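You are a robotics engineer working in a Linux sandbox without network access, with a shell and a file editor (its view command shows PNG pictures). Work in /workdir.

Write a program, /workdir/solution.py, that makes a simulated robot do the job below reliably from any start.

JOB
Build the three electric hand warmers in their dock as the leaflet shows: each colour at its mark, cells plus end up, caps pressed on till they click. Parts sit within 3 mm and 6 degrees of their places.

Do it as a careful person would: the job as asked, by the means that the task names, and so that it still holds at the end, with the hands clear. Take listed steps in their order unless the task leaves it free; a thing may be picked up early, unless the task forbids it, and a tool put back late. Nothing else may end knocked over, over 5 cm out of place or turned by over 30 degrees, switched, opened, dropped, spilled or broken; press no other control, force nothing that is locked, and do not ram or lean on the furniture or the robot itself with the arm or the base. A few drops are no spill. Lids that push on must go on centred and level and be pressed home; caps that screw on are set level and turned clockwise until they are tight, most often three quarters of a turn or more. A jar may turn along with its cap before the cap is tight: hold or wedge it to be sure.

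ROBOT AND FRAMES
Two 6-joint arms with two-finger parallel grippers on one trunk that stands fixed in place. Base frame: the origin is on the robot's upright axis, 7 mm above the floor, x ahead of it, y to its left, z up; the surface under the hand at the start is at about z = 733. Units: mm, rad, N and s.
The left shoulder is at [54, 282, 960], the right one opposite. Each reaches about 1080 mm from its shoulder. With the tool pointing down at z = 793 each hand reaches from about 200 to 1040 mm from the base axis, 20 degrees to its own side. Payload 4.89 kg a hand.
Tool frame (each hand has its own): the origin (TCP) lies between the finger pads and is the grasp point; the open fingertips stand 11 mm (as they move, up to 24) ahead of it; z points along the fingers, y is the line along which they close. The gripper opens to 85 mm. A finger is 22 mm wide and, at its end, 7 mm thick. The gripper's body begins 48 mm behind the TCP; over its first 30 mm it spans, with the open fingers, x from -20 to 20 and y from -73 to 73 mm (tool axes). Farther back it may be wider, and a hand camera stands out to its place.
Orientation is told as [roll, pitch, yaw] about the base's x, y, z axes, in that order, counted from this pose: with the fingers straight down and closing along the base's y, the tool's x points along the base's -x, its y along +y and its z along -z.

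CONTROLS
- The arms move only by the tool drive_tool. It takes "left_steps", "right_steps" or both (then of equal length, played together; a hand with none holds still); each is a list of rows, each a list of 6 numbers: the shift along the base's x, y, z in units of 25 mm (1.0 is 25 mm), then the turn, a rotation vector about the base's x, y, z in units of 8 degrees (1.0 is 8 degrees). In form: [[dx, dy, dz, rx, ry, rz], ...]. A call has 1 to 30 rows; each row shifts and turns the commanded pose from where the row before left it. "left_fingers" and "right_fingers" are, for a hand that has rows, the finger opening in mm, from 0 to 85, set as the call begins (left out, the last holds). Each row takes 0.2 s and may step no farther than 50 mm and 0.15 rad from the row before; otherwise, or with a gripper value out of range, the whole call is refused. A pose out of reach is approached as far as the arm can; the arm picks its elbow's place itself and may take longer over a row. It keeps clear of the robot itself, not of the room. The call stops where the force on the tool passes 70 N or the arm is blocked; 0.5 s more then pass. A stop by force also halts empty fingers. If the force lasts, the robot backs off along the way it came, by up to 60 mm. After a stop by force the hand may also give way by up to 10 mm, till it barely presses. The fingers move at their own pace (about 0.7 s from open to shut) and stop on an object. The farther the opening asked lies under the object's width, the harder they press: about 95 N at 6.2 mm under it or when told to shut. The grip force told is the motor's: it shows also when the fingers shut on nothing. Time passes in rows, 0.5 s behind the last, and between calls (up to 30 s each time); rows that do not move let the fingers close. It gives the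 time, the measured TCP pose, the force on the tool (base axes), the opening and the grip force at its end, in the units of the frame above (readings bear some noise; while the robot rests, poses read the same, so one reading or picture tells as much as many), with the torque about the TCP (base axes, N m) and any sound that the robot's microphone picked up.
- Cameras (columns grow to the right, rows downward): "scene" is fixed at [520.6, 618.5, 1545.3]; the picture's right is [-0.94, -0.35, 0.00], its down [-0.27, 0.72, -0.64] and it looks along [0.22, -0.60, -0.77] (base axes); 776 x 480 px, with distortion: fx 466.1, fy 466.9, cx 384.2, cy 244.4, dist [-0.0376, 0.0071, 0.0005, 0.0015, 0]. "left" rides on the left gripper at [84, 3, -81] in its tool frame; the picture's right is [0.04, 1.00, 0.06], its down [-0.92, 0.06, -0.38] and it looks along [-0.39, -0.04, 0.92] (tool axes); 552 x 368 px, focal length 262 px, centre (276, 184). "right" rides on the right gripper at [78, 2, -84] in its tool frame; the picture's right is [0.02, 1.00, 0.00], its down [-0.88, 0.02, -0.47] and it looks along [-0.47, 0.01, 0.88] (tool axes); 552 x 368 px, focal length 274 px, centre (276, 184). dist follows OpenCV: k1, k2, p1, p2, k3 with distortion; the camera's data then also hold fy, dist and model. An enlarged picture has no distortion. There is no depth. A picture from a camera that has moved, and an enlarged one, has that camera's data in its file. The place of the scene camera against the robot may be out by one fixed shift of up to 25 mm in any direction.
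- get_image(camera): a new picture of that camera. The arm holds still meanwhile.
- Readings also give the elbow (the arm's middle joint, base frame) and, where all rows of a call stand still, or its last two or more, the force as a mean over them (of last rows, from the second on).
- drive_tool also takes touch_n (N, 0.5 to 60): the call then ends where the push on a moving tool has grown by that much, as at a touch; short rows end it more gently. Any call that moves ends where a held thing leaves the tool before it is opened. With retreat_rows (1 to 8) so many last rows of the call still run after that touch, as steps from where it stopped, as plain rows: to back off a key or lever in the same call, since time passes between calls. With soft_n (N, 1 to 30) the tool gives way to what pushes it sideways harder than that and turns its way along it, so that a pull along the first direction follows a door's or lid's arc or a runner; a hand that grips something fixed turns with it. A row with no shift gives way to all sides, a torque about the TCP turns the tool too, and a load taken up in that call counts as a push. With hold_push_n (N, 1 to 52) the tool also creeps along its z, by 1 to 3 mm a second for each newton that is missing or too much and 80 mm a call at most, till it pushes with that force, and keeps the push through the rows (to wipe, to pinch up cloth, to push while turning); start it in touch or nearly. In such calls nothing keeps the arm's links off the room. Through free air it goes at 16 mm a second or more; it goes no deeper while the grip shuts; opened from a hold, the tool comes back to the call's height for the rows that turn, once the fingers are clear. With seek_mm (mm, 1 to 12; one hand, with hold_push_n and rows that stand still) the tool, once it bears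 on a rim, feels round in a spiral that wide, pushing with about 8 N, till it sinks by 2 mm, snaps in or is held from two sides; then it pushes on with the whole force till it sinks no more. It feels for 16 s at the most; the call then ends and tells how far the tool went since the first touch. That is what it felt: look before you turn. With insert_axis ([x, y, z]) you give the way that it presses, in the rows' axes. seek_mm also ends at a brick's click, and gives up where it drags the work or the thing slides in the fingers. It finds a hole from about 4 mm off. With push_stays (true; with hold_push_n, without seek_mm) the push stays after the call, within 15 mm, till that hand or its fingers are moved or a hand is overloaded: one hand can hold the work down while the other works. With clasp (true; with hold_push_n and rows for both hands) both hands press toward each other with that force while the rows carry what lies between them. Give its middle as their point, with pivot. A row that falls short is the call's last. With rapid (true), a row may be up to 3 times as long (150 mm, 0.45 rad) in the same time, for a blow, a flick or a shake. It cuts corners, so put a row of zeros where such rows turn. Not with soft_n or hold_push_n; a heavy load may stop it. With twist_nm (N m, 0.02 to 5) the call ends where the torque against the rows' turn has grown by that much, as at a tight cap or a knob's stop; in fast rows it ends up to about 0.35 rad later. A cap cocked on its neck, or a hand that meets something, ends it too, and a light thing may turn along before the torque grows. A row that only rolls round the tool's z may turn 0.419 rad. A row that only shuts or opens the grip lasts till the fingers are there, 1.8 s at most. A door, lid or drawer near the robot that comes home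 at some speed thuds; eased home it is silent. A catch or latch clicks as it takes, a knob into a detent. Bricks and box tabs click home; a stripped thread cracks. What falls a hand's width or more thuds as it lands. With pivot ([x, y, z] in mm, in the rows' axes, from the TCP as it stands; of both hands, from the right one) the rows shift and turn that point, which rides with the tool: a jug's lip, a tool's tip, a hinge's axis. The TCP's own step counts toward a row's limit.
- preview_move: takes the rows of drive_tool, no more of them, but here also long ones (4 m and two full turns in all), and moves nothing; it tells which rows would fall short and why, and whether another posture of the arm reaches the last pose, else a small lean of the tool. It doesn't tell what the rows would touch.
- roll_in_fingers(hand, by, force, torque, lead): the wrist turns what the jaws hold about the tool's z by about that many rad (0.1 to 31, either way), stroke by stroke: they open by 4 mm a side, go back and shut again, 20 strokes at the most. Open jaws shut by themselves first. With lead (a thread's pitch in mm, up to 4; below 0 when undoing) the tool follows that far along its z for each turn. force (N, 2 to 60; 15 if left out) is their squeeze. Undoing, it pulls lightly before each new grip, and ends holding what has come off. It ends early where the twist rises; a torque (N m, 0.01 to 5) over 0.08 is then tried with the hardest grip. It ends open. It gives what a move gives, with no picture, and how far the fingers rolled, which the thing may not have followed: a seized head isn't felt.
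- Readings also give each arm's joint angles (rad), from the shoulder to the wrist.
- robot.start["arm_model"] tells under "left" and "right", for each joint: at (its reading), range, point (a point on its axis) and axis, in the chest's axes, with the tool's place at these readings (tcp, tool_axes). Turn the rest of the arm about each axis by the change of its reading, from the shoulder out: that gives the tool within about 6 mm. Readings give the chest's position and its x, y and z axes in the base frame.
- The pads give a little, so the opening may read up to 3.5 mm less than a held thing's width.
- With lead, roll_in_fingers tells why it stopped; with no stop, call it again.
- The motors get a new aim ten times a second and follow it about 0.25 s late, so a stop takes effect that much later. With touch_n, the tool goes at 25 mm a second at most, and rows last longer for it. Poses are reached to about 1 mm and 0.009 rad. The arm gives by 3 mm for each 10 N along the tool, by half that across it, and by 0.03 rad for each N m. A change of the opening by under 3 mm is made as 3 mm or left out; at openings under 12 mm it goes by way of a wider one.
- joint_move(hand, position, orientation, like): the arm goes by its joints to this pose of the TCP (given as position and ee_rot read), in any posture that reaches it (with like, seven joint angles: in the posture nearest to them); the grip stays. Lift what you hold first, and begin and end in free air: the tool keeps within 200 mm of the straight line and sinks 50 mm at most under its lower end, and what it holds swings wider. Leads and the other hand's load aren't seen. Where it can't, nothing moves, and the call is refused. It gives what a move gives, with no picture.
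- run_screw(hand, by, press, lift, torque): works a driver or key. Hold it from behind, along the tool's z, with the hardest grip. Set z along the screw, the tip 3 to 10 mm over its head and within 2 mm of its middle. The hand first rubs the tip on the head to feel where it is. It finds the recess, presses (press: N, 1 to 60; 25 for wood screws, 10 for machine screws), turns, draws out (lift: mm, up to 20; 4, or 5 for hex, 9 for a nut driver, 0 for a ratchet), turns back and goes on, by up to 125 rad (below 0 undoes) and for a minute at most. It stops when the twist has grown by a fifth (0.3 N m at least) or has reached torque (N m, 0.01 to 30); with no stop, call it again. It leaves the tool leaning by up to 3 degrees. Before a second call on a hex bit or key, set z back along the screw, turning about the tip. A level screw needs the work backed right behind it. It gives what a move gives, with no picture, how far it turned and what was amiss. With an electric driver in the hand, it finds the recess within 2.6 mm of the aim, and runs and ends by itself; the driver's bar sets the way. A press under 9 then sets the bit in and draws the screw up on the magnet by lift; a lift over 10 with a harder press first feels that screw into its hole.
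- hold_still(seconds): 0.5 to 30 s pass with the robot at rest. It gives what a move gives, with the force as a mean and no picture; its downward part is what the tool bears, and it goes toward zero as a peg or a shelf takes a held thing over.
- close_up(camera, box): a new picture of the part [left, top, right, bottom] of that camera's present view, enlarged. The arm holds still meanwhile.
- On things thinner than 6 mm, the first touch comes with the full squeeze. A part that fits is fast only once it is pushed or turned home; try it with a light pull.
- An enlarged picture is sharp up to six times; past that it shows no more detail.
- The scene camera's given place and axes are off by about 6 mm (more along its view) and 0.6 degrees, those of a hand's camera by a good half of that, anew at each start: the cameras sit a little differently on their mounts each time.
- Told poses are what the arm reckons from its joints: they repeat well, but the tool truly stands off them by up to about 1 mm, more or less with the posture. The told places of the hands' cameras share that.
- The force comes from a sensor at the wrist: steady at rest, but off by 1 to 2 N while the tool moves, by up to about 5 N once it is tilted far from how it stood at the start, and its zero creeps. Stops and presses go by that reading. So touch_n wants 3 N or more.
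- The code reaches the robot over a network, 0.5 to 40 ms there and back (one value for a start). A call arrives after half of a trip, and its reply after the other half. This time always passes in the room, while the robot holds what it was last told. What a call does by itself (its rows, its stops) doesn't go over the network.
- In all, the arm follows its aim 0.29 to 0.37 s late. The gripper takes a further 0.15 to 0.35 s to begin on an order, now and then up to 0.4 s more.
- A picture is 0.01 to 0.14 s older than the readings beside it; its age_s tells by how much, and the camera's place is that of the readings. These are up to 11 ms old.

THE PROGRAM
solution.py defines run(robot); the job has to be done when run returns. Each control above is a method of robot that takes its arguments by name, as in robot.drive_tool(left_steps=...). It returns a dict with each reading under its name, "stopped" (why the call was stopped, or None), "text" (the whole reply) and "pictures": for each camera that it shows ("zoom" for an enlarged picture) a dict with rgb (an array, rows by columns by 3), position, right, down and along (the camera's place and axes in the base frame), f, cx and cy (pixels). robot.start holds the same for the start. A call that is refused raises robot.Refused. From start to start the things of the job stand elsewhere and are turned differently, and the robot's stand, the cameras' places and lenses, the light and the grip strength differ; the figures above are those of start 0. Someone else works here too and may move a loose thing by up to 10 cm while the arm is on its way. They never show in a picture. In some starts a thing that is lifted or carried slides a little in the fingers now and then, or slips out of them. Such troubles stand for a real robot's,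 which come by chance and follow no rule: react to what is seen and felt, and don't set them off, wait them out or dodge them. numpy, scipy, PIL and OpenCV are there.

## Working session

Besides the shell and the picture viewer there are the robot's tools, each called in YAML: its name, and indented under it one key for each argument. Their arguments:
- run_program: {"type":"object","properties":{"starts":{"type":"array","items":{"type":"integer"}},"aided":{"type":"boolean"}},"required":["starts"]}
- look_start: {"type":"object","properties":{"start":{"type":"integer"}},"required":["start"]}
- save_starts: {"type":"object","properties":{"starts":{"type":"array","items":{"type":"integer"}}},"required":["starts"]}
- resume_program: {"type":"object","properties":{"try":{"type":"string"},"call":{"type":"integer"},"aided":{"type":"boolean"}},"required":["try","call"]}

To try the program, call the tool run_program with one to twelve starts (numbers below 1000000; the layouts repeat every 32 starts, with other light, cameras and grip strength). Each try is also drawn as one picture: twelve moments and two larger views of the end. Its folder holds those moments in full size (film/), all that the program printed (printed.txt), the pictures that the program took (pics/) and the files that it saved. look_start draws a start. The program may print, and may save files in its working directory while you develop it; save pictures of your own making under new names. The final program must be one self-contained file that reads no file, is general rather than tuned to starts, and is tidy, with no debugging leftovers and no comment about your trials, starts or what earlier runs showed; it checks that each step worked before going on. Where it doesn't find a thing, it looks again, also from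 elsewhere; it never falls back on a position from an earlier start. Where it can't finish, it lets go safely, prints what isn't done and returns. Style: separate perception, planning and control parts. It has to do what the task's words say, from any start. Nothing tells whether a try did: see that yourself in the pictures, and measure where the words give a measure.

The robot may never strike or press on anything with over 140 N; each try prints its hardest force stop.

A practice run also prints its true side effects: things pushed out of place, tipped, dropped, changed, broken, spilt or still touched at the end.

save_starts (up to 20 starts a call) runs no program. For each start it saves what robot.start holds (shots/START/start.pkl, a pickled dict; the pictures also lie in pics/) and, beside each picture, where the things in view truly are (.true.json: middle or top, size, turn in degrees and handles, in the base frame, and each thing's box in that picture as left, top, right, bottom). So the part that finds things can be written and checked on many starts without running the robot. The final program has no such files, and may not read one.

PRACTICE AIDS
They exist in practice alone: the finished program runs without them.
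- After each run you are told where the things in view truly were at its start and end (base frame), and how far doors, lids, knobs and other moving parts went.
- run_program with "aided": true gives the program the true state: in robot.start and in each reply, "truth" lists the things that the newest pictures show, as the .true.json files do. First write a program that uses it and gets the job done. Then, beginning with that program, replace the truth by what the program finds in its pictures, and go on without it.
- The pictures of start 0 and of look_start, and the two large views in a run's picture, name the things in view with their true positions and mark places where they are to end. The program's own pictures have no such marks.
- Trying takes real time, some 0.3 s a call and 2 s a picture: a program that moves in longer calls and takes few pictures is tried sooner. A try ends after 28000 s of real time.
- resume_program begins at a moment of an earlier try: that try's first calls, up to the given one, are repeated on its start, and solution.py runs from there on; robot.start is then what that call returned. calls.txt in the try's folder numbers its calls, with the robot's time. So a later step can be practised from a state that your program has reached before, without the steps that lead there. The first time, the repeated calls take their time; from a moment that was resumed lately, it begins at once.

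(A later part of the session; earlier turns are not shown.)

```bash
cd /workdir && cat src/1_models.py src/2_vision.py
```

```text
"""Builds three electric hand warmers in their dock.

The file has five parts: models (the shapes of the parts and of the hand), perception
(finding those shapes in pictures), planning (grasps and paths), control (driving the
arms) and the job itself.  Lengths are in mm, poses are 4 x 4 matrices.
"""
import copy
import functools
import itertools
from dataclasses import dataclass, replace

import cv2
import numpy as np
from scipy import ndimage
from scipy.optimize import least_squares, linear_sum_assignment
from scipy.spatial import ConvexHull
from scipy.spatial.transform import Rotation

# ======================================================================================
# Models
# ======================================================================================

SIDES = {"left": 1, "right": -1}
COLOURS = ("pink", "teal", "purple")
UP = np.array([0.0, 0.0, 1.0])
FINGERS_DOWN = np.diag([-1.0, 1.0, -1.0, 1.0])


def shift(x=0.0, y=0.0, z=0.0):
    pose = np.eye(4)
    pose[:3, 3] = x, y, z
    return pose


def turn(x=0.0, y=0.0, z=0.0):
    """The pose of a rotation vector given in degrees."""
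    pose = np.eye(4)
    pose[:3, :3] = cv2.Rodrigues(np.radians([x, y, z]))[0]
    return pose


def inverse(pose):
    out = np.eye(4)
    out[:3, :3] = pose[:3, :3].T
    out[:3, 3] = -pose[:3, 3] @ pose[:3, :3]
    return out


def apply(pose, points):
    return np.asarray(points) @ pose[:3, :3].T + pose[:3, 3]


def placed(pose, position):
    """The same orientation at another position."""
    out = pose.copy()
    out[:3, 3] = position
    return out


def nudge(vector):
    """The pose of a six-vector: a shift and a rotation vector in degrees."""
    return shift(*vector[:3]) @ turn(*vector[3:6])


def as_vector(pose):
    return np.r_[pose[:3, 3], Rotation.from_matrix(pose[:3, :3]).as_rotvec(degrees=True)]


def unit(vector):
    return vector / (np.linalg.norm(vector, axis=-1, keepdims=True) + 1e-12)


def angle_between(a, b):
    return np.degrees(np.arccos(np.clip(unit(a) @ unit(b), -1, 1)))


def heading(vector):
    return np.degrees(np.arctan2(vector[1], vector[0]))


def wrapped(degrees):
    return (degrees + 180) % 360 - 180


def ring(length, width, radius, z, x=0.0, y=0.0):
    """The outline of a level rectangle with rounded corners."""
    corners = []
    for k, (sx, sy) in enumerate([(1, 1), (-1, 1), (-1, -1), (1, -1)]):
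        angles = np.pi / 2 * (k + np.linspace(0, 1, 7 if radius else 1))
        corners.append(np.c_[x + sx * (length / 2 - radius) + radius * np.cos(angles),
                             y + sy * (width / 2 - radius) + radius * np.sin(angles),
                             np.full(len(angles), z)])
    return np.vstack(corners)


def circle(diameter, z):
    return ring(diameter, diameter, diameter / 2, z)


def solid(*rings):
    return np.vstack(rings)


def box_corners(low, high):
    return np.array(list(itertools.product(*zip(low, high))), float)


def spread(outline, gap):
    """Evenly spaced points along a closed outline, and its direction at each."""
    legs = np.roll(outline, -1, 0) - outline
    ends = np.cumsum(np.linalg.norm(legs, axis=1))
    count = max(int(ends[-1] / gap), 4)
    along = (np.arange(count) + 0.5) * ends[-1] / count
    leg = np.searchsorted(ends, along)
    direction = unit(legs[leg])
    return outline[leg] + legs[leg] - direction * (ends[leg] - along)[:, None], direction


class Shape:
    """What a thing looks like: convex solids, lines drawn on them, and coloured patches."""

    def __init__(self, solids, lines=(), patches=(), scale=1.0):
        self.solids = [points * scale for points in solids]
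        self.lines = [points * scale for points in lines]
        self.patches = [(paint, np.vstack([spread(outline * scale, 6)[0] for outline in outlines]))
                        for paint, outlines in patches]
        self.faces = [np.unique(ConvexHull(points).equations.round(5), axis=0) for points in self.solids]
        self.corners = np.vstack(self.solids)
        self.low, self.high = self.corners.min(0), self.corners.max(0)
        self.size = self.high - self.low
        self.middle = (self.low + self.high) / 2

    def hides(self, points, eye):
        """Which of the points the shape covers as seen from the eye, all in its own frame."""
        hidden = np.zeros(len(points), bool)
        for faces in self.faces:
            height = points @ faces[:, :3].T + faces[:, 3] + 0.15
            slope = (eye - points) @ faces[:, :3].T + 1e-9
            crossing = -height / slope
            hidden |= np.where(slope < 0, crossing, 0).max(1).clip(0) < np.where(slope > 0, crossing, 1).min(1)
        return hidden


# Nominal sizes; the whole set is larger or smaller by a scale that is measured on the dock.
DOCK_PITCH = 85.0
DOCK_HEIGHT = 24.0
POCKET_DEPTH = 10.0
MARK_OFFSET = -31.0
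BAY_OFFSET = 11.0


def dock_shape(scale):
    """The dock, with its origin in the middle of its top."""
    top = ring(280, 90, 16.5, 0)
    lines = [top]
    for x in (-DOCK_PITCH, 0, DOCK_PITCH):
        lines += [ring(52.5, 30.75, 0, 0, x), ring(43.4, 11.1, 4.3, 1, x, MARK_OFFSET)]
    return Shape([solid(top, ring(280, 90, 16.5, -DOCK_HEIGHT))], lines, scale=scale)


def part_shapes(scale):
    """The parts, upright, each with its origin in the middle of its underside."""
    def case(z, inset=0.0):
        return ring(51.3 - 2 * inset, 30 - 2 * inset, max(7.5 - inset, 1), z)

    def body(z, inset=0.0):
        return ring(45.6 - 2 * inset, 24.3 - 2 * inset, 3.7 - inset, z)

    def block(z, inset=0.0):
        return ring(45.2 - 2 * inset, 23.7 - 2 * inset, max(3.25 - inset, 1), z)

    bays = [ring(20.3, 20.3, 3.5, 63.7, x) for x in (-BAY_OFFSET, BAY_OFFSET)]
    mouth = ring(49.7, 28.4, 6, 0)
    return {
        "core": Shape([solid(case(0, 1.8), case(2), case(14.2)), solid(body(14.2), body(63.7))],
                      [body(63.7), body(14.3), *bays],
                      [("dark", [body(22), body(38), body(54), body(63.7, 2)]),
                       ("tint", [case(6), case(11), case(14.2, 1.4), case(0, 6)])], scale),
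        "shell": Shape([solid(case(0), case(44))],
                       [case(44), ring(48.05, 26.65, 2.5, 44), mouth],
                       [("tint", [case(8), case(22), case(36), case(44, 0.8)])], scale),
        "cap": Shape([solid(case(0), case(32), case(33.6, 1.5))],
                     [circle(9.1, 34.1), mouth],
                     [("tint", [case(6), case(17), case(28), case(33.6, 5)]),
                      ("pale", [circle(4, 34.1)]), ("not pale", [circle(4, 0)])], scale),
        "cell": Shape([solid(circle(15.4, 0), circle(18.15, 1.4), circle(18.15, 62.3), circle(15.4, 63.7))],
                      [circle(13.75, 64.3), circle(8, 65.2)],
                      [("green", [circle(18.15, z) for z in (22, 34, 46, 58)]),
                       ("pale", [circle(10.5, 64.3)]), ("not pale", [circle(10.5, 0)])], scale),
        "bridge": Shape([solid(block(0), block(9.9), block(11, 1.1)), solid(circle(8.1, 11), circle(8.1, 14.5))],
                        [ring(31.9, 6.6, 0, 11.2), circle(8.1, 14.5)],
                        [("dark", [block(5), block(11, 2.5), block(11, 4.5)]),
                         ("pale", [circle(3.5, 14.5)]), ("not pale", [circle(3.5, 0)])], scale),
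    }


PAD_WIDTH = 22.0
PAD_LENGTH = 37.5
FULL_OPENING = 85.0


def fingertip(opening):
    """How far the fingertips stand ahead of the TCP; they swing forward as they close."""
    return 11 + np.sqrt(57.5 ** 2 - (37 - (FULL_OPENING - opening) / 2) ** 2) - 44


def mirrored(boxes):
    return boxes + [((x0, -y1, z0), (x1, -y0, z1)) for (x0, y0, z0), (x1, y1, z1) in boxes]


def pad_shape(opening):
    """The two finger pads in the tool frame."""
    face = ring(PAD_WIDTH, 2 * PAD_LENGTH, 4.5, 0)[:, :2]
    face[:, 1] = face[:, 1].clip(0) + fingertip(opening) - PAD_LENGTH
    return Shape([solid(*(np.insert(face, 1, side * (opening / 2 + y), 1) for y in (0, 6.6))) for side in (1, -1)])


def gripper_boxes(opening):
    """The fingers and the palm as boxes (low corner, high corner) in the tool frame."""
    inner, tip = opening / 2, fingertip(opening)
    return mirrored([
        ((-11, inner, tip - PAD_LENGTH), (11, inner + 7, tip)),
        ((-11, inner + 7, tip - 40), (11, inner + 14, tip - 5)),
        ((-11, inner + 7, tip - 40), (11, inner + 21, tip - 32)),
        ((-20, inner, tip - 62), (20, inner + 33, tip - 38)),
        ((-20, 0, -100), (20, min(75, inner + 58), -48)),
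    ]) + [((-39, -44, -150), (39, 44, -64))]


# ======================================================================================
# Perception: pictures, and fitting shapes to their edges
# ======================================================================================

HUES = {"pink": (322, 372), "teal": (145, 205), "purple": (245, 315), "tint": (105, 376), "green": (65, 150),
        "wood": (19, 50)}


def ramp(value, low, high):
    return np.clip((value - low) / (high - low), 0, 1)


def told_pose(picture):
    pose = shift(*picture["position"])
    left, _, right = np.linalg.svd(np.c_[picture["right"], picture["down"], picture["along"]])
    pose[:3, :3] = left @ right
    return pose


def look_up(image, pixels):
    """The image's values at an array of (column, row) places with two leading axes."""
    return cv2.remap(image, pixels.astype(np.float32), None, cv2.INTER_LINEAR, borderMode=cv2.BORDER_REPLICATE)


class Camera:
    """A camera: its lens, where it sits on the tool, and its colour cast."""

    def __init__(self, picture, tool):
        self.told_mount = inverse(tool) @ told_pose(picture)
        self.mount = self.told_mount.copy()
        self.focal = picture["f"]
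        self.centre = np.array([picture["cx"], picture["cy"]])
        self.frame = np.array(picture["rgb"].shape[1::-1])
        pixels = picture["rgb"].reshape(-1, 3) + 1.0
        grey = np.median(pixels[pixels.sum(1) >= np.median(pixels.sum(1))], 0)
        self.gains = grey.mean() / grey


class View:
    """One picture, with the pose of the tool that carried its camera."""

    def __init__(self, picture, camera, opening=None):
        self.rgb = np.ascontiguousarray(picture["rgb"], np.uint8)
        self.camera = camera
        self.focal = picture["f"]
        self.centre = np.array([picture["cx"], picture["cy"]]) - 0.5
        self.frame = np.array(self.rgb.shape[1::-1])
        self.tool = told_pose(picture) @ inverse(camera.told_mount)
        self.opening = opening
        self.gripper = [] if opening is None else [(self.tool, *box) for box in gripper_boxes(opening)]

    def tones(self):
        """Lightness and two colour differences, weighted so that edges count alike in each."""
        roots = 16 * np.sqrt(self.rgb.astype(np.float32) + 4)
        tones = cv2.transform(roots, np.array([[0.58, 0.58, 0.58], [1.8, -1.8, 0], [0.9, 0.9, -1.8]]))
        return np.dstack([cv2.GaussianBlur(tones[..., 0], (0, 0), 0.7), cv2.GaussianBlur(tones[..., 1:], (0, 0), 1.1)])

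    @property
    def pose(self):
        return self.tool @ self.camera.mount

    @property
    def eye(self):
        return self.pose[:3, 3]

    def project(self, points):
        local = apply(inverse(self.pose), points)
        return self.centre + self.focal * local[..., :2] / np.maximum(local[..., 2:], 1.0)

    def rays(self, pixels):
        flat = (np.atleast_2d(pixels) - self.centre) / self.focal
        return unit(np.c_[flat, np.ones(len(flat))] @ self.pose[:3, :3].T)

    def on_level(self, pixels, z):
        rays = self.rays(pixels)
        return self.eye + rays * (z - self.eye[2]) / np.minimum(rays[:, 2:], -0.05)

    def frames(self, points, margin=4):
        pixels = self.project(points)
        return ((pixels > margin) & (pixels < self.frame - 1 - margin)).all(-1)

    def shows(self, points, blockers=()):
        """Which points are in the picture and behind neither the gripper nor a box (pose, low, high)."""
        seen = self.frames(points)
        boxes = [*self.gripper, *blockers]
        if boxes and seen.any():
            poses, lows, highs = (np.array(column, float) for column in zip(*boxes))
            starts = (points[seen] - poses[:, None, :3, 3]) @ poses[:, :3, :3]
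            spans = (self.eye - points[seen]) @ poses[:, :3, :3] + 1e-9
            first, second = (lows[:, None] - starts) / spans, (highs[:, None] - starts) / spans
            enters, leaves = np.minimum(first, second).max(2), np.maximum(first, second).min(2)
            seen[seen] = ~(np.maximum(enters, 0.004) < np.minimum(leaves, 1)).any(0)
        return seen

    def clear_of_gripper(self):
        """An image that is 1 where the gripper does not cover the room."""
        mask = np.ones(self.rgb.shape[:2], np.uint8)
        for pose, low, high in self.gripper:
            corners = self.project(apply(pose, box_corners(np.subtract(low, 2), np.add(high, 2))))
            cv2.fillConvexPoly(mask, cv2.convexHull(corners.clip(-5000, 5000).astype(np.int32)), 0)
        return mask

    def paints(self):
        rgb = cv2.GaussianBlur((self.rgb * self.camera.gains).astype(np.float32), (0, 0), 0.6)
        hue, saturation, value = cv2.split(cv2.cvtColor(rgb, cv2.COLOR_RGB2HSV))
        value = value / np.percentile(value[::4, ::4], 80)
        coloured = ramp(saturation, 0.16, 0.3) * ramp(saturation * value, 0.05, 0.1)
        images = {paint: coloured * ramp((high - low) / 2 - np.abs(wrapped(hue - (low + high) / 2)), -5, 5)
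                  for paint, (low, high) in HUES.items()}
        images["dark"] = ramp(value, 0.65, 0.45) * (1 - coloured)
        images["pale"] = ramp(value, 0.45, 0.65) * (1 - coloured)
        images["not pale"] = 1 - images["pale"]
        return {paint: (255 * image).astype(np.uint8) for paint, image in images.items()}

    def paint(self, name):
        """An image of how well each pixel matches a paint, from 0 to 1."""
        return self.paints[name].astype(np.float32) / 255


def best_views(views, point, count=6):
    """The views that show the point in the finest detail."""
    showing = [view for view in views if view.frames(point, 15) and view.shows(point[None])[0]]
    return sorted(showing, key=lambda view: np.linalg.norm(view.eye - point) / view.focal)[:count]


@dataclass
class Edges:
    """Points on a shape's visible edges, each with the picture's edges found across it.

    The search line of a point has PLACES places.  `pull` tells by how many places the
    point moves along that line for each mm that it is shifted; `strength` is above zero at
    the places where the picture has an edge, and `offset` tells exactly where that lies.
    """
    PLACES = 33
    points: np.ndarray
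    pull: np.ndarray
    strength: np.ndarray
    offset: np.ndarray

    @staticmethod
    def joined(many):
        return Edges(*(np.concatenate([getattr(one, name) for one in many])
                       for name in ("points", "pull", "strength", "offset")))

    def slopes(self, frame):
        """Places moved for each mm and degree of a nudge in the given frame."""
        pull = self.pull @ frame[:3, :3]
        return np.c_[pull, np.radians(np.cross(apply(inverse(frame), self.points), pull))]

    def attraction(self, blur):
        """For each place: how much edge lies near it, and where."""
        places = np.arange(self.PLACES)
        kernel = np.exp(-0.5 * ((places[:, None] - places) / blur) ** 2)
        near = self.strength @ kernel
        return near, (self.strength * self.offset) @ kernel / (near + 1e-9)

    def support(self):
        """The share of the points that lie on an edge."""
        if not len(self.points):
            return 0.0
        return float((self.strength * ramp(np.abs(self.offset), 3.0, 1.5)).max(1).mean())


def find_edges(shape, pose, view, reach, blockers=()):
    """Searches the picture up to `reach` mm to each side of the shape's visible edges."""
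    eye = apply(inverse(pose), view.eye)
    pixel = np.linalg.norm(eye - shape.middle) / view.focal
    outlines = [points[cv2.convexHull(view.project(apply(pose, points)).astype(np.float32), returnPoints=False)[:, 0]]
                for points in shape.solids]
    samples = [spread(outline, max(2.5 * pixel, 2.0)) for outline in outlines + shape.lines]
    points, tangents = (np.vstack(column) for column in zip(*samples))
    keep = ~shape.hides(points, eye)
    points, tangents = apply(pose, points[keep]), tangents[keep] @ pose[:3, :3].T
    keep = view.shows(points, blockers)
    points, tangents = points[keep], tangents[keep]
    if not len(points):
        return Edges(points, points, np.zeros((0, Edges.PLACES)), np.zeros((0, Edges.PLACES)))

    pixels = view.project(points)
    motion = np.stack([view.project(points + 0.01 * axis) - pixels for axis in np.eye(3)], 1) * 100
    along = unit(np.einsum("nij,ni->nj", motion, tangents))
    across = np.c_[along[:, 1], -along[:, 0]]
    half = Edges.PLACES // 2
    step = max(reach / pixel / half, 0.5)
    line = pixels[:, None] + across[:, None] * step * np.arange(-half - 2, half + 3)[:, None]
    before, middle, after = (look_up(view.tones, line + side * 1.2 * along[:, None]) for side in (-1, 0, 1))
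    tones = (before + middle + after) / 3
    contrast = np.linalg.norm(tones[:, 2:] - tones[:, :-2], axis=2) / np.sqrt(2 * step)
    slanted = np.linalg.norm(after - before, axis=2)[:, 2:-2] / 2.4
    left, here, right = contrast[:, :-2], contrast[:, 1:-1], contrast[:, 2:]
    strength = ((here > left) & (here >= right)) * ramp(here - slanted, 4, 14)
    offset = np.arange(-half, half + 1) + (0.5 * (left - right) / np.minimum(left - 2 * here + right, -1e-6)).clip(-1, 1)
    return Edges(points, np.einsum("nij,nj->ni", motion, across) / step, strength, offset)


def settle(edges, slopes, stiffness, rest, starts, blurs):
    """Lets each start slide onto the nearest edges against springs to `rest`; gives the best end."""
    rows = np.arange(len(slopes))
    products = (slopes[:, :, None] * slopes[:, None, :]).reshape(len(slopes), -1)
    moves = starts

    def places():
        return np.clip(np.rint(moves @ slopes.T).astype(int) + Edges.PLACES // 2, 0, Edges.PLACES - 1)

    for blur in blurs:
        near, target = edges.attraction(blur)
        trust = near / (near + 0.3) / (4 * blur ** 2)
        for _ in range(3):
            at = places()
            weights = trust[rows, at]
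            normal = (weights @ products).reshape(len(moves), len(rest), -1) + np.diag(stiffness)
            force = (weights * target[rows, at]) @ slopes + stiffness * rest
            moves = np.linalg.solve(normal, force[..., None])[..., 0]
    merit = np.log1p(near[rows, places()] / 0.3).sum(1) / 4 - 0.5 * (moves - rest) ** 2 @ stiffness
    return moves[merit.argmax()]


def fit_pose(shape, pose, views, freedom, blockers=(), frame=None, reaches=(8, 3, 1.5)):
    """Moves a shape onto the edges in the views; gives its pose and the edges' support.

    `freedom` tells how far the pose may be out, in mm and degrees along the axes of
    `frame`, which are those of the base at the shape's middle unless given.
    """
    frame = shift(*apply(pose, shape.middle)) if frame is None else frame
    freedom = np.maximum(freedom, 1e-3)
    local = inverse(frame) @ pose
    moved = np.eye(4)
    scatter = np.random.default_rng(0).normal(size=(40, 6)) * freedom
    scatter[0] = 0
    for reach in reaches:
        found = [find_edges(shape, frame @ moved @ local, view, reach, blockers) for view in views]
        if sum(len(edges.points) for edges in found) < 12:
            return pose, 0.0
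        edges = Edges.joined(found)
        starts, blurs = (scatter[:1], (1.5, 1.0)) if reach == reaches[-1] else (scatter * reach / reaches[0], (3, 1.5))
        moved = moved @ nudge(settle(edges, edges.slopes(frame @ moved), freedom ** -2.0, -as_vector(moved), starts, blurs))
    pose = frame @ moved @ local
    return pose, Edges.joined([find_edges(shape, pose, view, 4, blockers) for view in views]).support()
```

```bash
cd /workdir && cat src/3_dock.py src/4_room.py src/5_parts.py src/6_bench.py
```

```text
# ======================================================================================
# Perception: the dock, which also serves to calibrate the hand cameras
# ======================================================================================

WORK_LEVEL = 740.0  # about where the table is; its height is then measured on the dock


def blobs(image, least):
    """The middles of the patches of at least so many pixels where the image is over a half."""
    _, _, stats, middles = cv2.connectedComponentsWithStats((image > 0.5).astype(np.uint8))
    return middles[1:][stats[1:, cv2.CC_STAT_AREA] >= least]


def dock_guesses(view):
    """Dock poses that fit three differently coloured marks in a row."""
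    level = WORK_LEVEL + DOCK_HEIGHT
    marks = [view.on_level(blobs(view.paint(colour), 25), level) for colour in COLOURS]
    for triple in itertools.product(*marks):
        for k in range(3):
            first, middle, last = np.roll(triple, k, 0)
            if (abs(np.linalg.norm(last - first) / (2 * DOCK_PITCH) - 1) < 0.2
                    and np.linalg.norm((first + last) / 2 - middle) < 6):
                scale = np.linalg.norm(last - first) / (2 * DOCK_PITCH)
                for flip in (0, 180):
                    pose = shift(*(first + middle + last) / 3) @ turn(z=heading(last - first) + flip)
                    yield pose @ shift(y=-MARK_OFFSET * scale), scale


def find_dock(views):
    """The dock's rough pose and scale, or None."""
    best, most = None, 0.0
    for view in views:
        for pose, scale in dock_guesses(view):
            shape = dock_shape(scale)
            pose, support = fit_pose(shape, pose, [view], [3, 3, 3, 0.3, 0.3, 1])
            evidence = support * view.shows(apply(pose, np.vstack(shape.lines))).mean()
            if support > 0.6 and evidence > most:
                best, most = (shift(*pose[:3, 3]) @ turn(z=heading(pose[:3, 0])), scale), evidence
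    return best


def sightings(shape, pose, view, freedom, reaches):
    """Points of the shape and the pixels where this view alone shows them: a list of one or none."""
    pose, support = fit_pose(shape, pose, [view], freedom, reaches=reaches)
    points = find_edges(shape, pose, view, 2).points[::6]
    return [(view, apply(inverse(pose), points), view.project(points))] if support > 0.65 and len(points) > 12 else []


def calibrate(views, dock, scale):
    """Fits the cameras' mounts, the dock's pose and its scale to how the dock and the fingers appear."""
    cameras = list(dict.fromkeys(view.camera for view in views))
    freedom = np.r_[20, 20, 20, 1e-3, 1e-3, 3, 10, np.tile([4, 4, 4, 0.4, 0.4, 0.4], len(cameras))]
    of_dock, of_fingers = [], []
    for view in views:
        of_dock += sightings(dock_shape(scale), dock, view, [8, 8, 6, 0.4, 0.4, 1], (24, 8, 3, 1.5))
        unmasked = copy.copy(view)
        unmasked.gripper = []
        of_fingers += sightings(pad_shape(view.opening), view.tool, unmasked, [4, 4, 4, 0.4, 0.4, 0.4], (14, 5, 2, 1))

    def misses(view, points, pixels):
        mm = np.linalg.norm(view.eye - points.mean(0)) / view.focal
        return (view.project(points) - pixels).ravel() * mm * 6 / np.sqrt(len(points))

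    def misfit(change):
        for camera, vector in zip(cameras, change[7:].reshape(-1, 6)):
            camera.mount = camera.told_mount @ nudge(vector)
        pose, growth = dock @ nudge(change), 1 + change[6] / 100
        return np.concatenate([misses(view, apply(pose, points * growth), pixels) for view, points, pixels in of_dock]
                              + [misses(view, apply(view.tool, points), pixels) for view, points, pixels in of_fingers]
                              + [change / freedom])

    change = least_squares(misfit, np.zeros(len(freedom)), loss="soft_l1", x_scale=freedom).x
    misfit(change)
    return dock @ nudge(change), scale * (1 + change[6] / 100)


def read_marks(views, dock, scale):
    """For each colour, how far along the dock its mark lies."""
    places = np.array([-DOCK_PITCH, 0, DOCK_PITCH])
    votes = np.zeros((len(COLOURS), len(places)))
    for view, (k, x) in itertools.product(views, enumerate(places)):
        points = apply(dock, spread(ring(30, 4, 0, 1, x, MARK_OFFSET), 4)[0] * scale)
        points = points[view.shows(points)]
        if len(points):
            votes[:, k] += [look_up(view.paint(colour), view.project(points)[None]).sum() for colour in COLOURS]
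    return dict(zip(COLOURS, places[linear_sum_assignment(-votes)[1]] * scale))


# ======================================================================================
# Perception: the table seen from above, and what stands in the way on it
# ======================================================================================

class Grid:
    """Square cells over a stretch of the table; rows run along x, columns along y."""

    def __init__(self, low, high, step):
        self.low, self.step = np.array(low, float), step
        self.shape = tuple(int(n) for n in np.ceil((np.array(high) - self.low) / step))

    def cells(self, points):
        """Row and column of the cell under each point; beyond the border, of the nearest cell."""
        index = np.rint((np.asarray(points)[..., :2] - self.low) / self.step).astype(int)
        return index[..., 0].clip(0, self.shape[0] - 1), index[..., 1].clip(0, self.shape[1] - 1)

    def places(self, rows, columns):
        return self.low + self.step * np.stack([rows, columns], -1)

    def filled(self, image, points, value):
        """The image, with the value drawn over the convex outline of the points."""
        sixteenths = np.rint((points[:, 1::-1] - self.low[::-1]) / self.step * 16).astype(np.int32)
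        return cv2.fillConvexPoly(image, cv2.convexHull(sixteenths), float(value), shift=4)

    def lay(self, view, image, z):
        """An image of the view, as it falls on the level z."""
        lens = np.array([[view.focal, 0, view.centre[0]], [0, view.focal, view.centre[1]], [0, 0, 1]])
        level = np.c_[[0, self.step, 0], [self.step, 0, 0], np.r_[self.low, z] - view.eye]
        return cv2.warpPerspective(image, lens @ view.pose[:3, :3].T @ level, self.shape[::-1],
                                   flags=cv2.INTER_LINEAR | cv2.WARP_INVERSE_MAP)


WORKSPACE = ((350, -900), (1250, 750))
TRAY_FLOOR = 6.0
TRAY_RIM = 11.5
SOCKET_HEIGHT = 22.0


def disc(radius):
    return cv2.getStructuringElement(cv2.MORPH_ELLIPSE, (2 * round(radius) + 1,) * 2)


def find_trays(views, z):
    """The four corners of each wooden tray."""
    grid = Grid(*WORKSPACE, 3)
    wood, seen = np.zeros(grid.shape), np.zeros(grid.shape)
    for view in views:
        mask = view.clear_of_gripper().astype(np.float32)
        wood += grid.lay(view, view.paint("wood") * mask, z)
        seen += grid.lay(view, (view.paint("wood") + view.paint("pale")) * mask, z)
    wooden = cv2.morphologyEx((wood > 0.5 * seen + 0.2).astype(np.uint8), cv2.MORPH_OPEN, disc(2))
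    trays = []
    for contour in cv2.findContours(wooden, cv2.RETR_EXTERNAL, cv2.CHAIN_APPROX_SIMPLE)[0]:
        rectangle = cv2.minAreaRect(contour)
        if 120 < min(rectangle[1]) * grid.step and max(rectangle[1]) * grid.step < 420:
            trays.append(grid.places(*cv2.boxPoints(rectangle).T[::-1]))
    return trays


def find_sockets(views, tray, table, scale):
    """The top outlines of the six sockets for cells, if this tray has them."""
    places = [(x * scale, y * scale) for x in (10, 80) for y in (-72.5, 2.5, 77.5)]
    outer, inner = ([ring(size * scale, size * scale, 2.5, SOCKET_HEIGHT, *place) for place in places]
                    for size in (27.5, 21.5))
    shape = Shape([solid(top, top * [1, 1, 0.3]) for top in outer], outer + inner)
    middle = np.r_[tray.mean(0), table]
    views = best_views(views, middle)
    fits = [fit_pose(shape, shift(*middle) @ turn(z=heading(tray[1] - tray[0]) + quarter), views, [3, 3, 0.5, 0, 0, 1])
            for quarter in (0, 90, 180, 270)]
    pose, support = max(fits, key=lambda fit: fit[1])
    return [apply(pose, top) for top in outer] if support > 0.4 else []


def clutter(view, known, table):
    """Two images: where the view shows something other than bare table, and where it can tell.

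    It cannot tell behind the gripper and in front of known things, given by their corners.
    """
    telling = view.clear_of_gripper()
    for corners in known:
        cv2.fillConvexPoly(telling, cv2.convexHull(view.project(corners).clip(-5000, 5000).astype(np.int32)), 0)
    telling = cv2.erode(telling, disc(4))
    tones = cv2.GaussianBlur(view.tones, (0, 0), 0.8)
    detail = np.linalg.norm(tones - cv2.GaussianBlur(tones, (0, 0), 2.0), axis=2)
    busy = (detail > 2.0 + 2 * np.percentile(detail, 35)) | (view.paint("pale") < 0.02)
    busy = cv2.morphologyEx(busy * telling, cv2.MORPH_OPEN, np.ones((2, 2)))
    busy = cv2.morphologyEx(busy, cv2.MORPH_CLOSE, disc(25 * view.focal / (view.eye[2] - table)))
    return np.dstack([busy * telling, telling]).astype(np.float32)


def find_obstacles(views, grid, table, known):
    """Top outlines of the things that are not among the known ones, and which cells are bare table.

    A cell counts as taken from the table up to the first level through which several views see bare table.
    """
    images = [clutter(view, known, table) for view in views]

    def votes(z):
        return cv2.split(sum(grid.lay(view, image, table + z) for view, image in zip(views, images)))

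    busy, telling = votes(5)
    labels = ndimage.label(ndimage.binary_opening(busy < 0.5 * telling - 0.5, disc(2)))[0]
    bare = labels == np.bincount(labels.ravel(), minlength=2)[1:].argmax() + 1
    top = grid.filled(np.zeros(grid.shape, np.uint8), grid.places(*np.nonzero(bare)), 1)
    standing = (cv2.erode(top, disc(3)) > 0) & (busy > 0.7 * telling) & (telling > 1.5)
    heights = np.zeros(grid.shape, np.float32)
    for z in range(15, 260, 10):
        busy, telling = votes(z)
        standing &= telling - busy < 0.7 + 0.25 * telling
        heights[standing] = z + 10

    obstacles = []
    labels, count = ndimage.label(ndimage.binary_dilation(heights > 0, disc(2)))
    for label in range(1, count + 1):
        cells = np.nonzero((labels == label) & (heights > 0))
        places, height = grid.places(*cells), np.percentile(heights[cells], 90)
        if len(places) * grid.step ** 2 > 15000 and places[:, 0].mean() > grid.places(*np.nonzero(bare))[:, 0].mean():
            obstacles += leaning_board(places, table)
        elif len(places) * grid.step ** 2 > 200:
            obstacles.append(np.c_[places, np.full(len(places), table + height)])
    return obstacles, bare


def leaning_board(places, table):
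    """Steps that cover the leaflet, which rises from the front edge of the places that it hides."""
    hull = places[ConvexHull(places).vertices]
    legs = np.roll(hull, -1, 0) - hull
    front = unit(legs[legs[:, 1].argmin()])
    depth = places @ [-front[1], front[0]]
    steps = [(places[depth - depth.min() >= back], table + 60 + 2 * back) for back in range(0, 110, 10)]
    return [np.c_[step, np.full(len(step), z)] for step, z in steps if len(step)]


# ======================================================================================
# Perception: the loose parts
# ======================================================================================

# The ways in which a part can rest, each with the range of turns that look different.
RESTS = {"upright": (np.eye(4), 180), "broad side": (turn(x=90), 360), "narrow side": (turn(y=90), 360),
         "upside down": (turn(x=180), 180)}
LOOSE_FREEDOM = np.array([3.0, 3.0, 1.0, 3.0, 3.0, 7.0])


@dataclass(eq=False)
class Part:
    """A part in some pose; `merit` tells from 0 to 1 how well pictures bear that out."""
    kind: str
    shape: Shape
    pose: np.ndarray
    colour: str = ""
    merit: float = 0.0

    def __str__(self):
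        return f"{self.colour} {self.kind}".strip()

    @property
    def solids(self):
        return [apply(self.pose, points) for points in self.shape.solids]

    @property
    def upright(self):
        return self.pose[2, 2] > 0.8

    @property
    def middle(self):
        return apply(self.pose, self.shape.middle)

    @property
    def box(self):
        return self.pose, self.shape.low, self.shape.high

    def overlaps(self, other):
        if np.linalg.norm(self.middle - other.middle) > 80:
            return False
        lattice = np.array(list(itertools.product((-0.3, 0, 0.3), repeat=3)))
        for one, two in ((self, other), (other, self)):
            inner = apply(inverse(two.pose) @ one.pose, one.shape.middle + lattice * one.shape.size)
            if (np.abs(inner - two.shape.middle) < 0.42 * two.shape.size).all(1).any():
                return True
        return False


def resting(shape, rest):
    """The pose in which the shape rests that way on the level z = 0, its middle over the origin."""
    pose = RESTS[rest][0] @ shift(*-shape.middle)
    return shift(z=-apply(pose, shape.corners)[:, 2].min()) @ pose


def patch_pixels(part, points, view, blockers):
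    """Where the view shows those of the part's surface points that it can see."""
    points = apply(part.pose, points[~part.shape.hides(points, apply(inverse(part.pose), view.eye))])
    return view.project(points[view.shows(points, blockers)])[None]


def likeness(part, views, blockers):
    """From 0 to 1: whether each of the part's patches that can be seen has the right paint."""
    shares = []
    for paint, points in part.shape.patches:
        places = [(view, patch_pixels(part, points, view, blockers)) for view in views]
        values = [value for view, pixels in places if pixels.size for value in look_up(view.paints[paint], pixels)[0]]
        if len(values) >= 3:
            shares.append(np.mean(values) / 255)
    return float(ramp(min(shares), 0.04, 0.25) * ramp(np.mean(shares), 0.2, 0.45)) if shares else 0.0


def hue_of(part, views, blockers):
    points = dict(part.shape.patches)["tint"]
    total = np.zeros(3)
    for view in views:
        pixels = patch_pixels(part, points, view, blockers)
        if pixels.size:
            total += look_up(view.paint("tint"), pixels)[0] @ (look_up(view.rgb, pixels)[0] * view.camera.gains)
    return float(cv2.cvtColor(total.astype(np.float32)[None, None], cv2.COLOR_RGB2HSV)[0, 0, 0])


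def refit(part, views, freedom=LOOSE_FREEDOM, blockers=(), **options):
    """The part moved to where the views show it, with its merit there."""
    pose, support = fit_pose(part.shape, part.pose, views, freedom, blockers, **options)
    part = replace(part, pose=pose)
    return replace(part, merit=support * likeness(part, views, blockers))


def paint_volumes(views, grid, levels):
    """For the parts' paints: the share of views that show it at each place over the grid."""
    paints = ("tint", "green", "dark")
    total = np.zeros((len(levels), *grid.shape, 4), np.float32)
    for view in views:
        holes = disc(5 * view.focal / (view.eye[2] - levels[0]))
        layers = [cv2.morphologyEx(view.paint(paint), cv2.MORPH_CLOSE, holes) for paint in paints]
        image = np.dstack([*layers, np.ones_like(layers[0])]) * view.clear_of_gripper()[..., None]
        for level, z in zip(total, levels):
            level += grid.lay(view, image, z)
    return {paint: total[..., k] / np.maximum(total[..., 3], 2) for k, paint in enumerate(paints)}


def propose(views, shapes, grid, floor):
    """Candidates: poses in which a part has its paint inside it and not around it."""
    levels = floor.min() + np.arange(0, 80 + np.ptp(floor), grid.step)
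    volumes = paint_volumes(views, grid, levels)
    ground = np.rint((floor - levels[0]) / grid.step).astype(int)
    proposals = []
    for kind, shape in shapes.items():
        patches = [(volumes[paint], points[::2]) for paint, points in shape.patches if paint in volumes]
        rows, columns = np.nonzero(np.take_along_axis(patches[0][0], ground[None] + 2, 0)[0] > 0.3)
        bases = np.ravel_multi_index((ground[rows, columns], rows, columns), patches[0][0].shape)

        def paint_at(pose, growth):
            samples = []
            for volume, points in patches:
                points = apply(pose, points + growth * 2 * (points - shape.middle) / shape.size)
                x, y, z = np.rint(points / grid.step).astype(int).T
                samples.append(volume.take(bases[:, None] + (z.clip(0) * grid.shape[0] + x) * grid.shape[1] + y, mode="clip"))
            return np.hstack(samples).mean(1)

        for rest, (_, span) in RESTS.items():
            if kind == "cell" and rest == "narrow side":
                continue
            poses = [turn(z=yaw) @ resting(shape, rest) for yaw in range(0, span, 12)]
            scores = np.array([paint_at(pose, -2.5) - 0.7 * paint_at(pose, 7) for pose in poses])
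            best = np.zeros(grid.shape, np.float32)
            best[rows, columns] = scores.max(0)
            peaks = (best == cv2.dilate(best, disc(12 / grid.step))) & (best > 0.3)
            for k in np.nonzero(peaks[rows, columns])[0]:
                place = shift(*grid.places(rows[k], columns[k]), floor[rows[k], columns[k]])
                proposals.append(Part(kind, shape, place @ poses[scores[:, k].argmax()]))
    return proposals


def try_candidates(candidates, views, count, blockers):
    """The candidates that have some merit once each is fitted in its best few views."""
    fitted = []
    for candidate in candidates:
        swallowed = any(other.merit > 0.55 and other.shape.size.prod() > 2.5 * candidate.shape.size.prod()
                        and other.overlaps(candidate) for other in fitted)
        if not swallowed:
            around = [other.box for other in blockers if not other.overlaps(candidate)]
            fitted.append(refit(candidate, best_views(views, candidate.middle, count), blockers=around))
    return [part for part in fitted if part.merit > 0.3]


def winners(parts, least):
    """The best of the parts, no two in the same place; in doubt a part counts as upright."""
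    def rank(part):
        return part.merit * (1.0 if part.upright else 0.88)

    chosen = []
    for part in sorted(parts, key=rank, reverse=True):
        if rank(part) > least and not any(part.overlaps(other) for other in chosen):
            chosen.append(part)
    return chosen


def name_colours(parts, colours, views, blockers):
    """Gives each of some parts of one kind another of the colours, by its hue."""
    hues = [hue_of(part, best_views(views, part.middle, 4), [other.box for other in blockers if other is not part])
            for part in parts]
    misfit = wrapped(np.array(hues)[:, None] - [np.mean(HUES[colour]) for colour in colours]) ** 2
    for row, column in zip(*linear_sum_assignment(misfit)):
        parts[row].colour = colours[column]


# ======================================================================================
# Perception: all that is known about the workplace
# ======================================================================================

# The leaflet's steps in their order: how high above the pocket's floor each kind sits, and where along it.
STEPS = {"core": (0.0, (0,)), "shell": (14.2, (0,)), "cell": (14.2, (-BAY_OFFSET, BAY_OFFSET)),
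         "bridge": (70.8, (0,)), "cap": (58.2, (0,))}
# How far above its seat each kind meets what it goes into or over.
ENTRY = {"core": 10.0, "shell": 49.5, "cell": 49.5, "bridge": 8.6, "cap": 27.1}
TINTED = ("core", "shell", "cap")


@dataclass(eq=False)
class Seat:
    """The place of one part in the warmer of some colour, in the dock's frame."""
    kind: str
    warmer: str
    local: np.ndarray
    filled: bool = False

    def __str__(self):
        return f"{self.kind} of the {self.warmer} warmer"

    def takes(self, part):
        return part.kind == self.kind and part.colour in ("", self.warmer)


class Bench:
    """The table with the dock, the trays, the parts and whatever else stands on it."""

    def __init__(self, views, dock, scale):
        self.dock, self.scale = dock, scale
        self.dock_shape = dock_shape(scale)
        self.shapes = part_shapes(scale)
        self.table = dock[2, 3] - DOCK_HEIGHT * scale
        self.seats = [Seat(kind, colour, shift(mark + x * scale, 0, (z - POCKET_DEPTH) * scale))
                      for kind, (z, places) in STEPS.items()
                      for colour, mark in read_marks(views, dock, scale).items() for x in places]
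        self.grid = Grid(*WORKSPACE, 4)
        self.bare = np.zeros(self.grid.shape, bool)
        self.trays, self.sockets, self.obstacles, self.loose = [], [], [], []

    def open_seats(self, kind):
        return [seat for seat in self.seats if seat.kind == kind and not seat.filled]

    def part_at(self, seat):
        return Part(seat.kind, self.shapes[seat.kind], self.dock @ seat.local, seat.warmer * (seat.kind in TINTED))

    def seated(self):
        return [self.part_at(seat) for seat in self.seats if seat.filled]

    def blockers(self, but=None):
        """Boxes round everything that may hide a part."""
        dock = self.dock, self.dock_shape.low, self.dock_shape.high
        return [dock] + [part.box for part in self.loose + self.seated() if part is not but]

    def supports(self):
        """Top outlines of what parts may rest on, other than the table."""
        return ([np.c_[tray, np.full(4, self.table + TRAY_FLOOR)] for tray in self.trays]
                + [apply(self.dock, self.dock_shape.corners)])

    def rims(self):
        rims = []
        for tray in self.trays:
            inner = tray + 10 * unit(tray.mean(0) - tray)
            rims += [np.c_[[tray[k - 1], tray[k], inner[k - 1], inner[k]], np.full(4, self.table + TRAY_RIM)]
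                     for k in range(4)]
        return rims

    def outlines(self, but=None):
        """Point sets that cover everything on the table, each up to its highest point."""
        parts = [points for part in self.loose + self.seated() if part is not but for points in part.solids]
        return self.supports() + self.rims() + self.sockets + self.obstacles + parts

    def relief(self, grid, outlines):
        heights = np.full(grid.shape, self.table, np.float32)
        for points in sorted(outlines, key=lambda points: points[:, 2].max()):
            grid.filled(heights, points, points[:, 2].max())
        return heights

    def follow_dock(self, views, freedom, *held):
        """Refits the dock to the views; tells whether they show it near where it was."""
        blockers = [part.box for part in (*self.loose, *self.seated(), *held)]
        pose, support = fit_pose(self.dock_shape, self.dock, views, freedom, blockers)
        if support > 0.55:
            self.dock = pose
        return support > 0.55

    def find_candidates(self, views):
        """Takes in the trays from an overview, and gives whatever in it may be a loose part."""
        self.trays = find_trays(views, self.table + TRAY_RIM)
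        self.sockets = [top for tray in self.trays for top in find_sockets(views, tray, self.table, self.scale)]
        shapes = {kind: shape for kind, shape in self.shapes.items() if self.open_seats(kind)}
        seated = self.seated()
        proposals = [part for part in propose(views, shapes, self.grid, self.relief(self.grid, self.supports()))
                     if not any(part.overlaps(other) for other in seated)]
        return try_candidates(proposals, views, 6, seated)

    def shortlist(self, candidates, least, spare=0):
        """The best candidates of each kind, as many as are still needed and some to spare."""
        best = winners(candidates, least)
        return [part for kind in STEPS
                for part in [part for part in best if part.kind == kind][:len(self.open_seats(kind)) + spare]]

    def take_stock(self, candidates, overview, close_views):
        """Decides which candidates are the loose parts; all else on the table is an obstacle."""
        views = overview + close_views
        likely = self.shortlist(candidates, 0.4) + self.seated()
        self.loose = self.shortlist(try_candidates(candidates, views, 3, likely), 0.48)
        for kind in TINTED:
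            parts = [part for part in self.loose if part.kind == kind]
            if parts:
                name_colours(parts, [seat.warmer for seat in self.open_seats(kind)], views, self.loose)
        known = ([np.vstack([top, top - [0, 0, TRAY_FLOOR], top + [0, 0, TRAY_RIM - TRAY_FLOOR]]) for top in self.supports()]
                 + self.sockets + [np.vstack(part.solids) for part in self.loose + self.seated()])
        self.obstacles, self.bare = find_obstacles(overview, self.grid, self.table, known)
```

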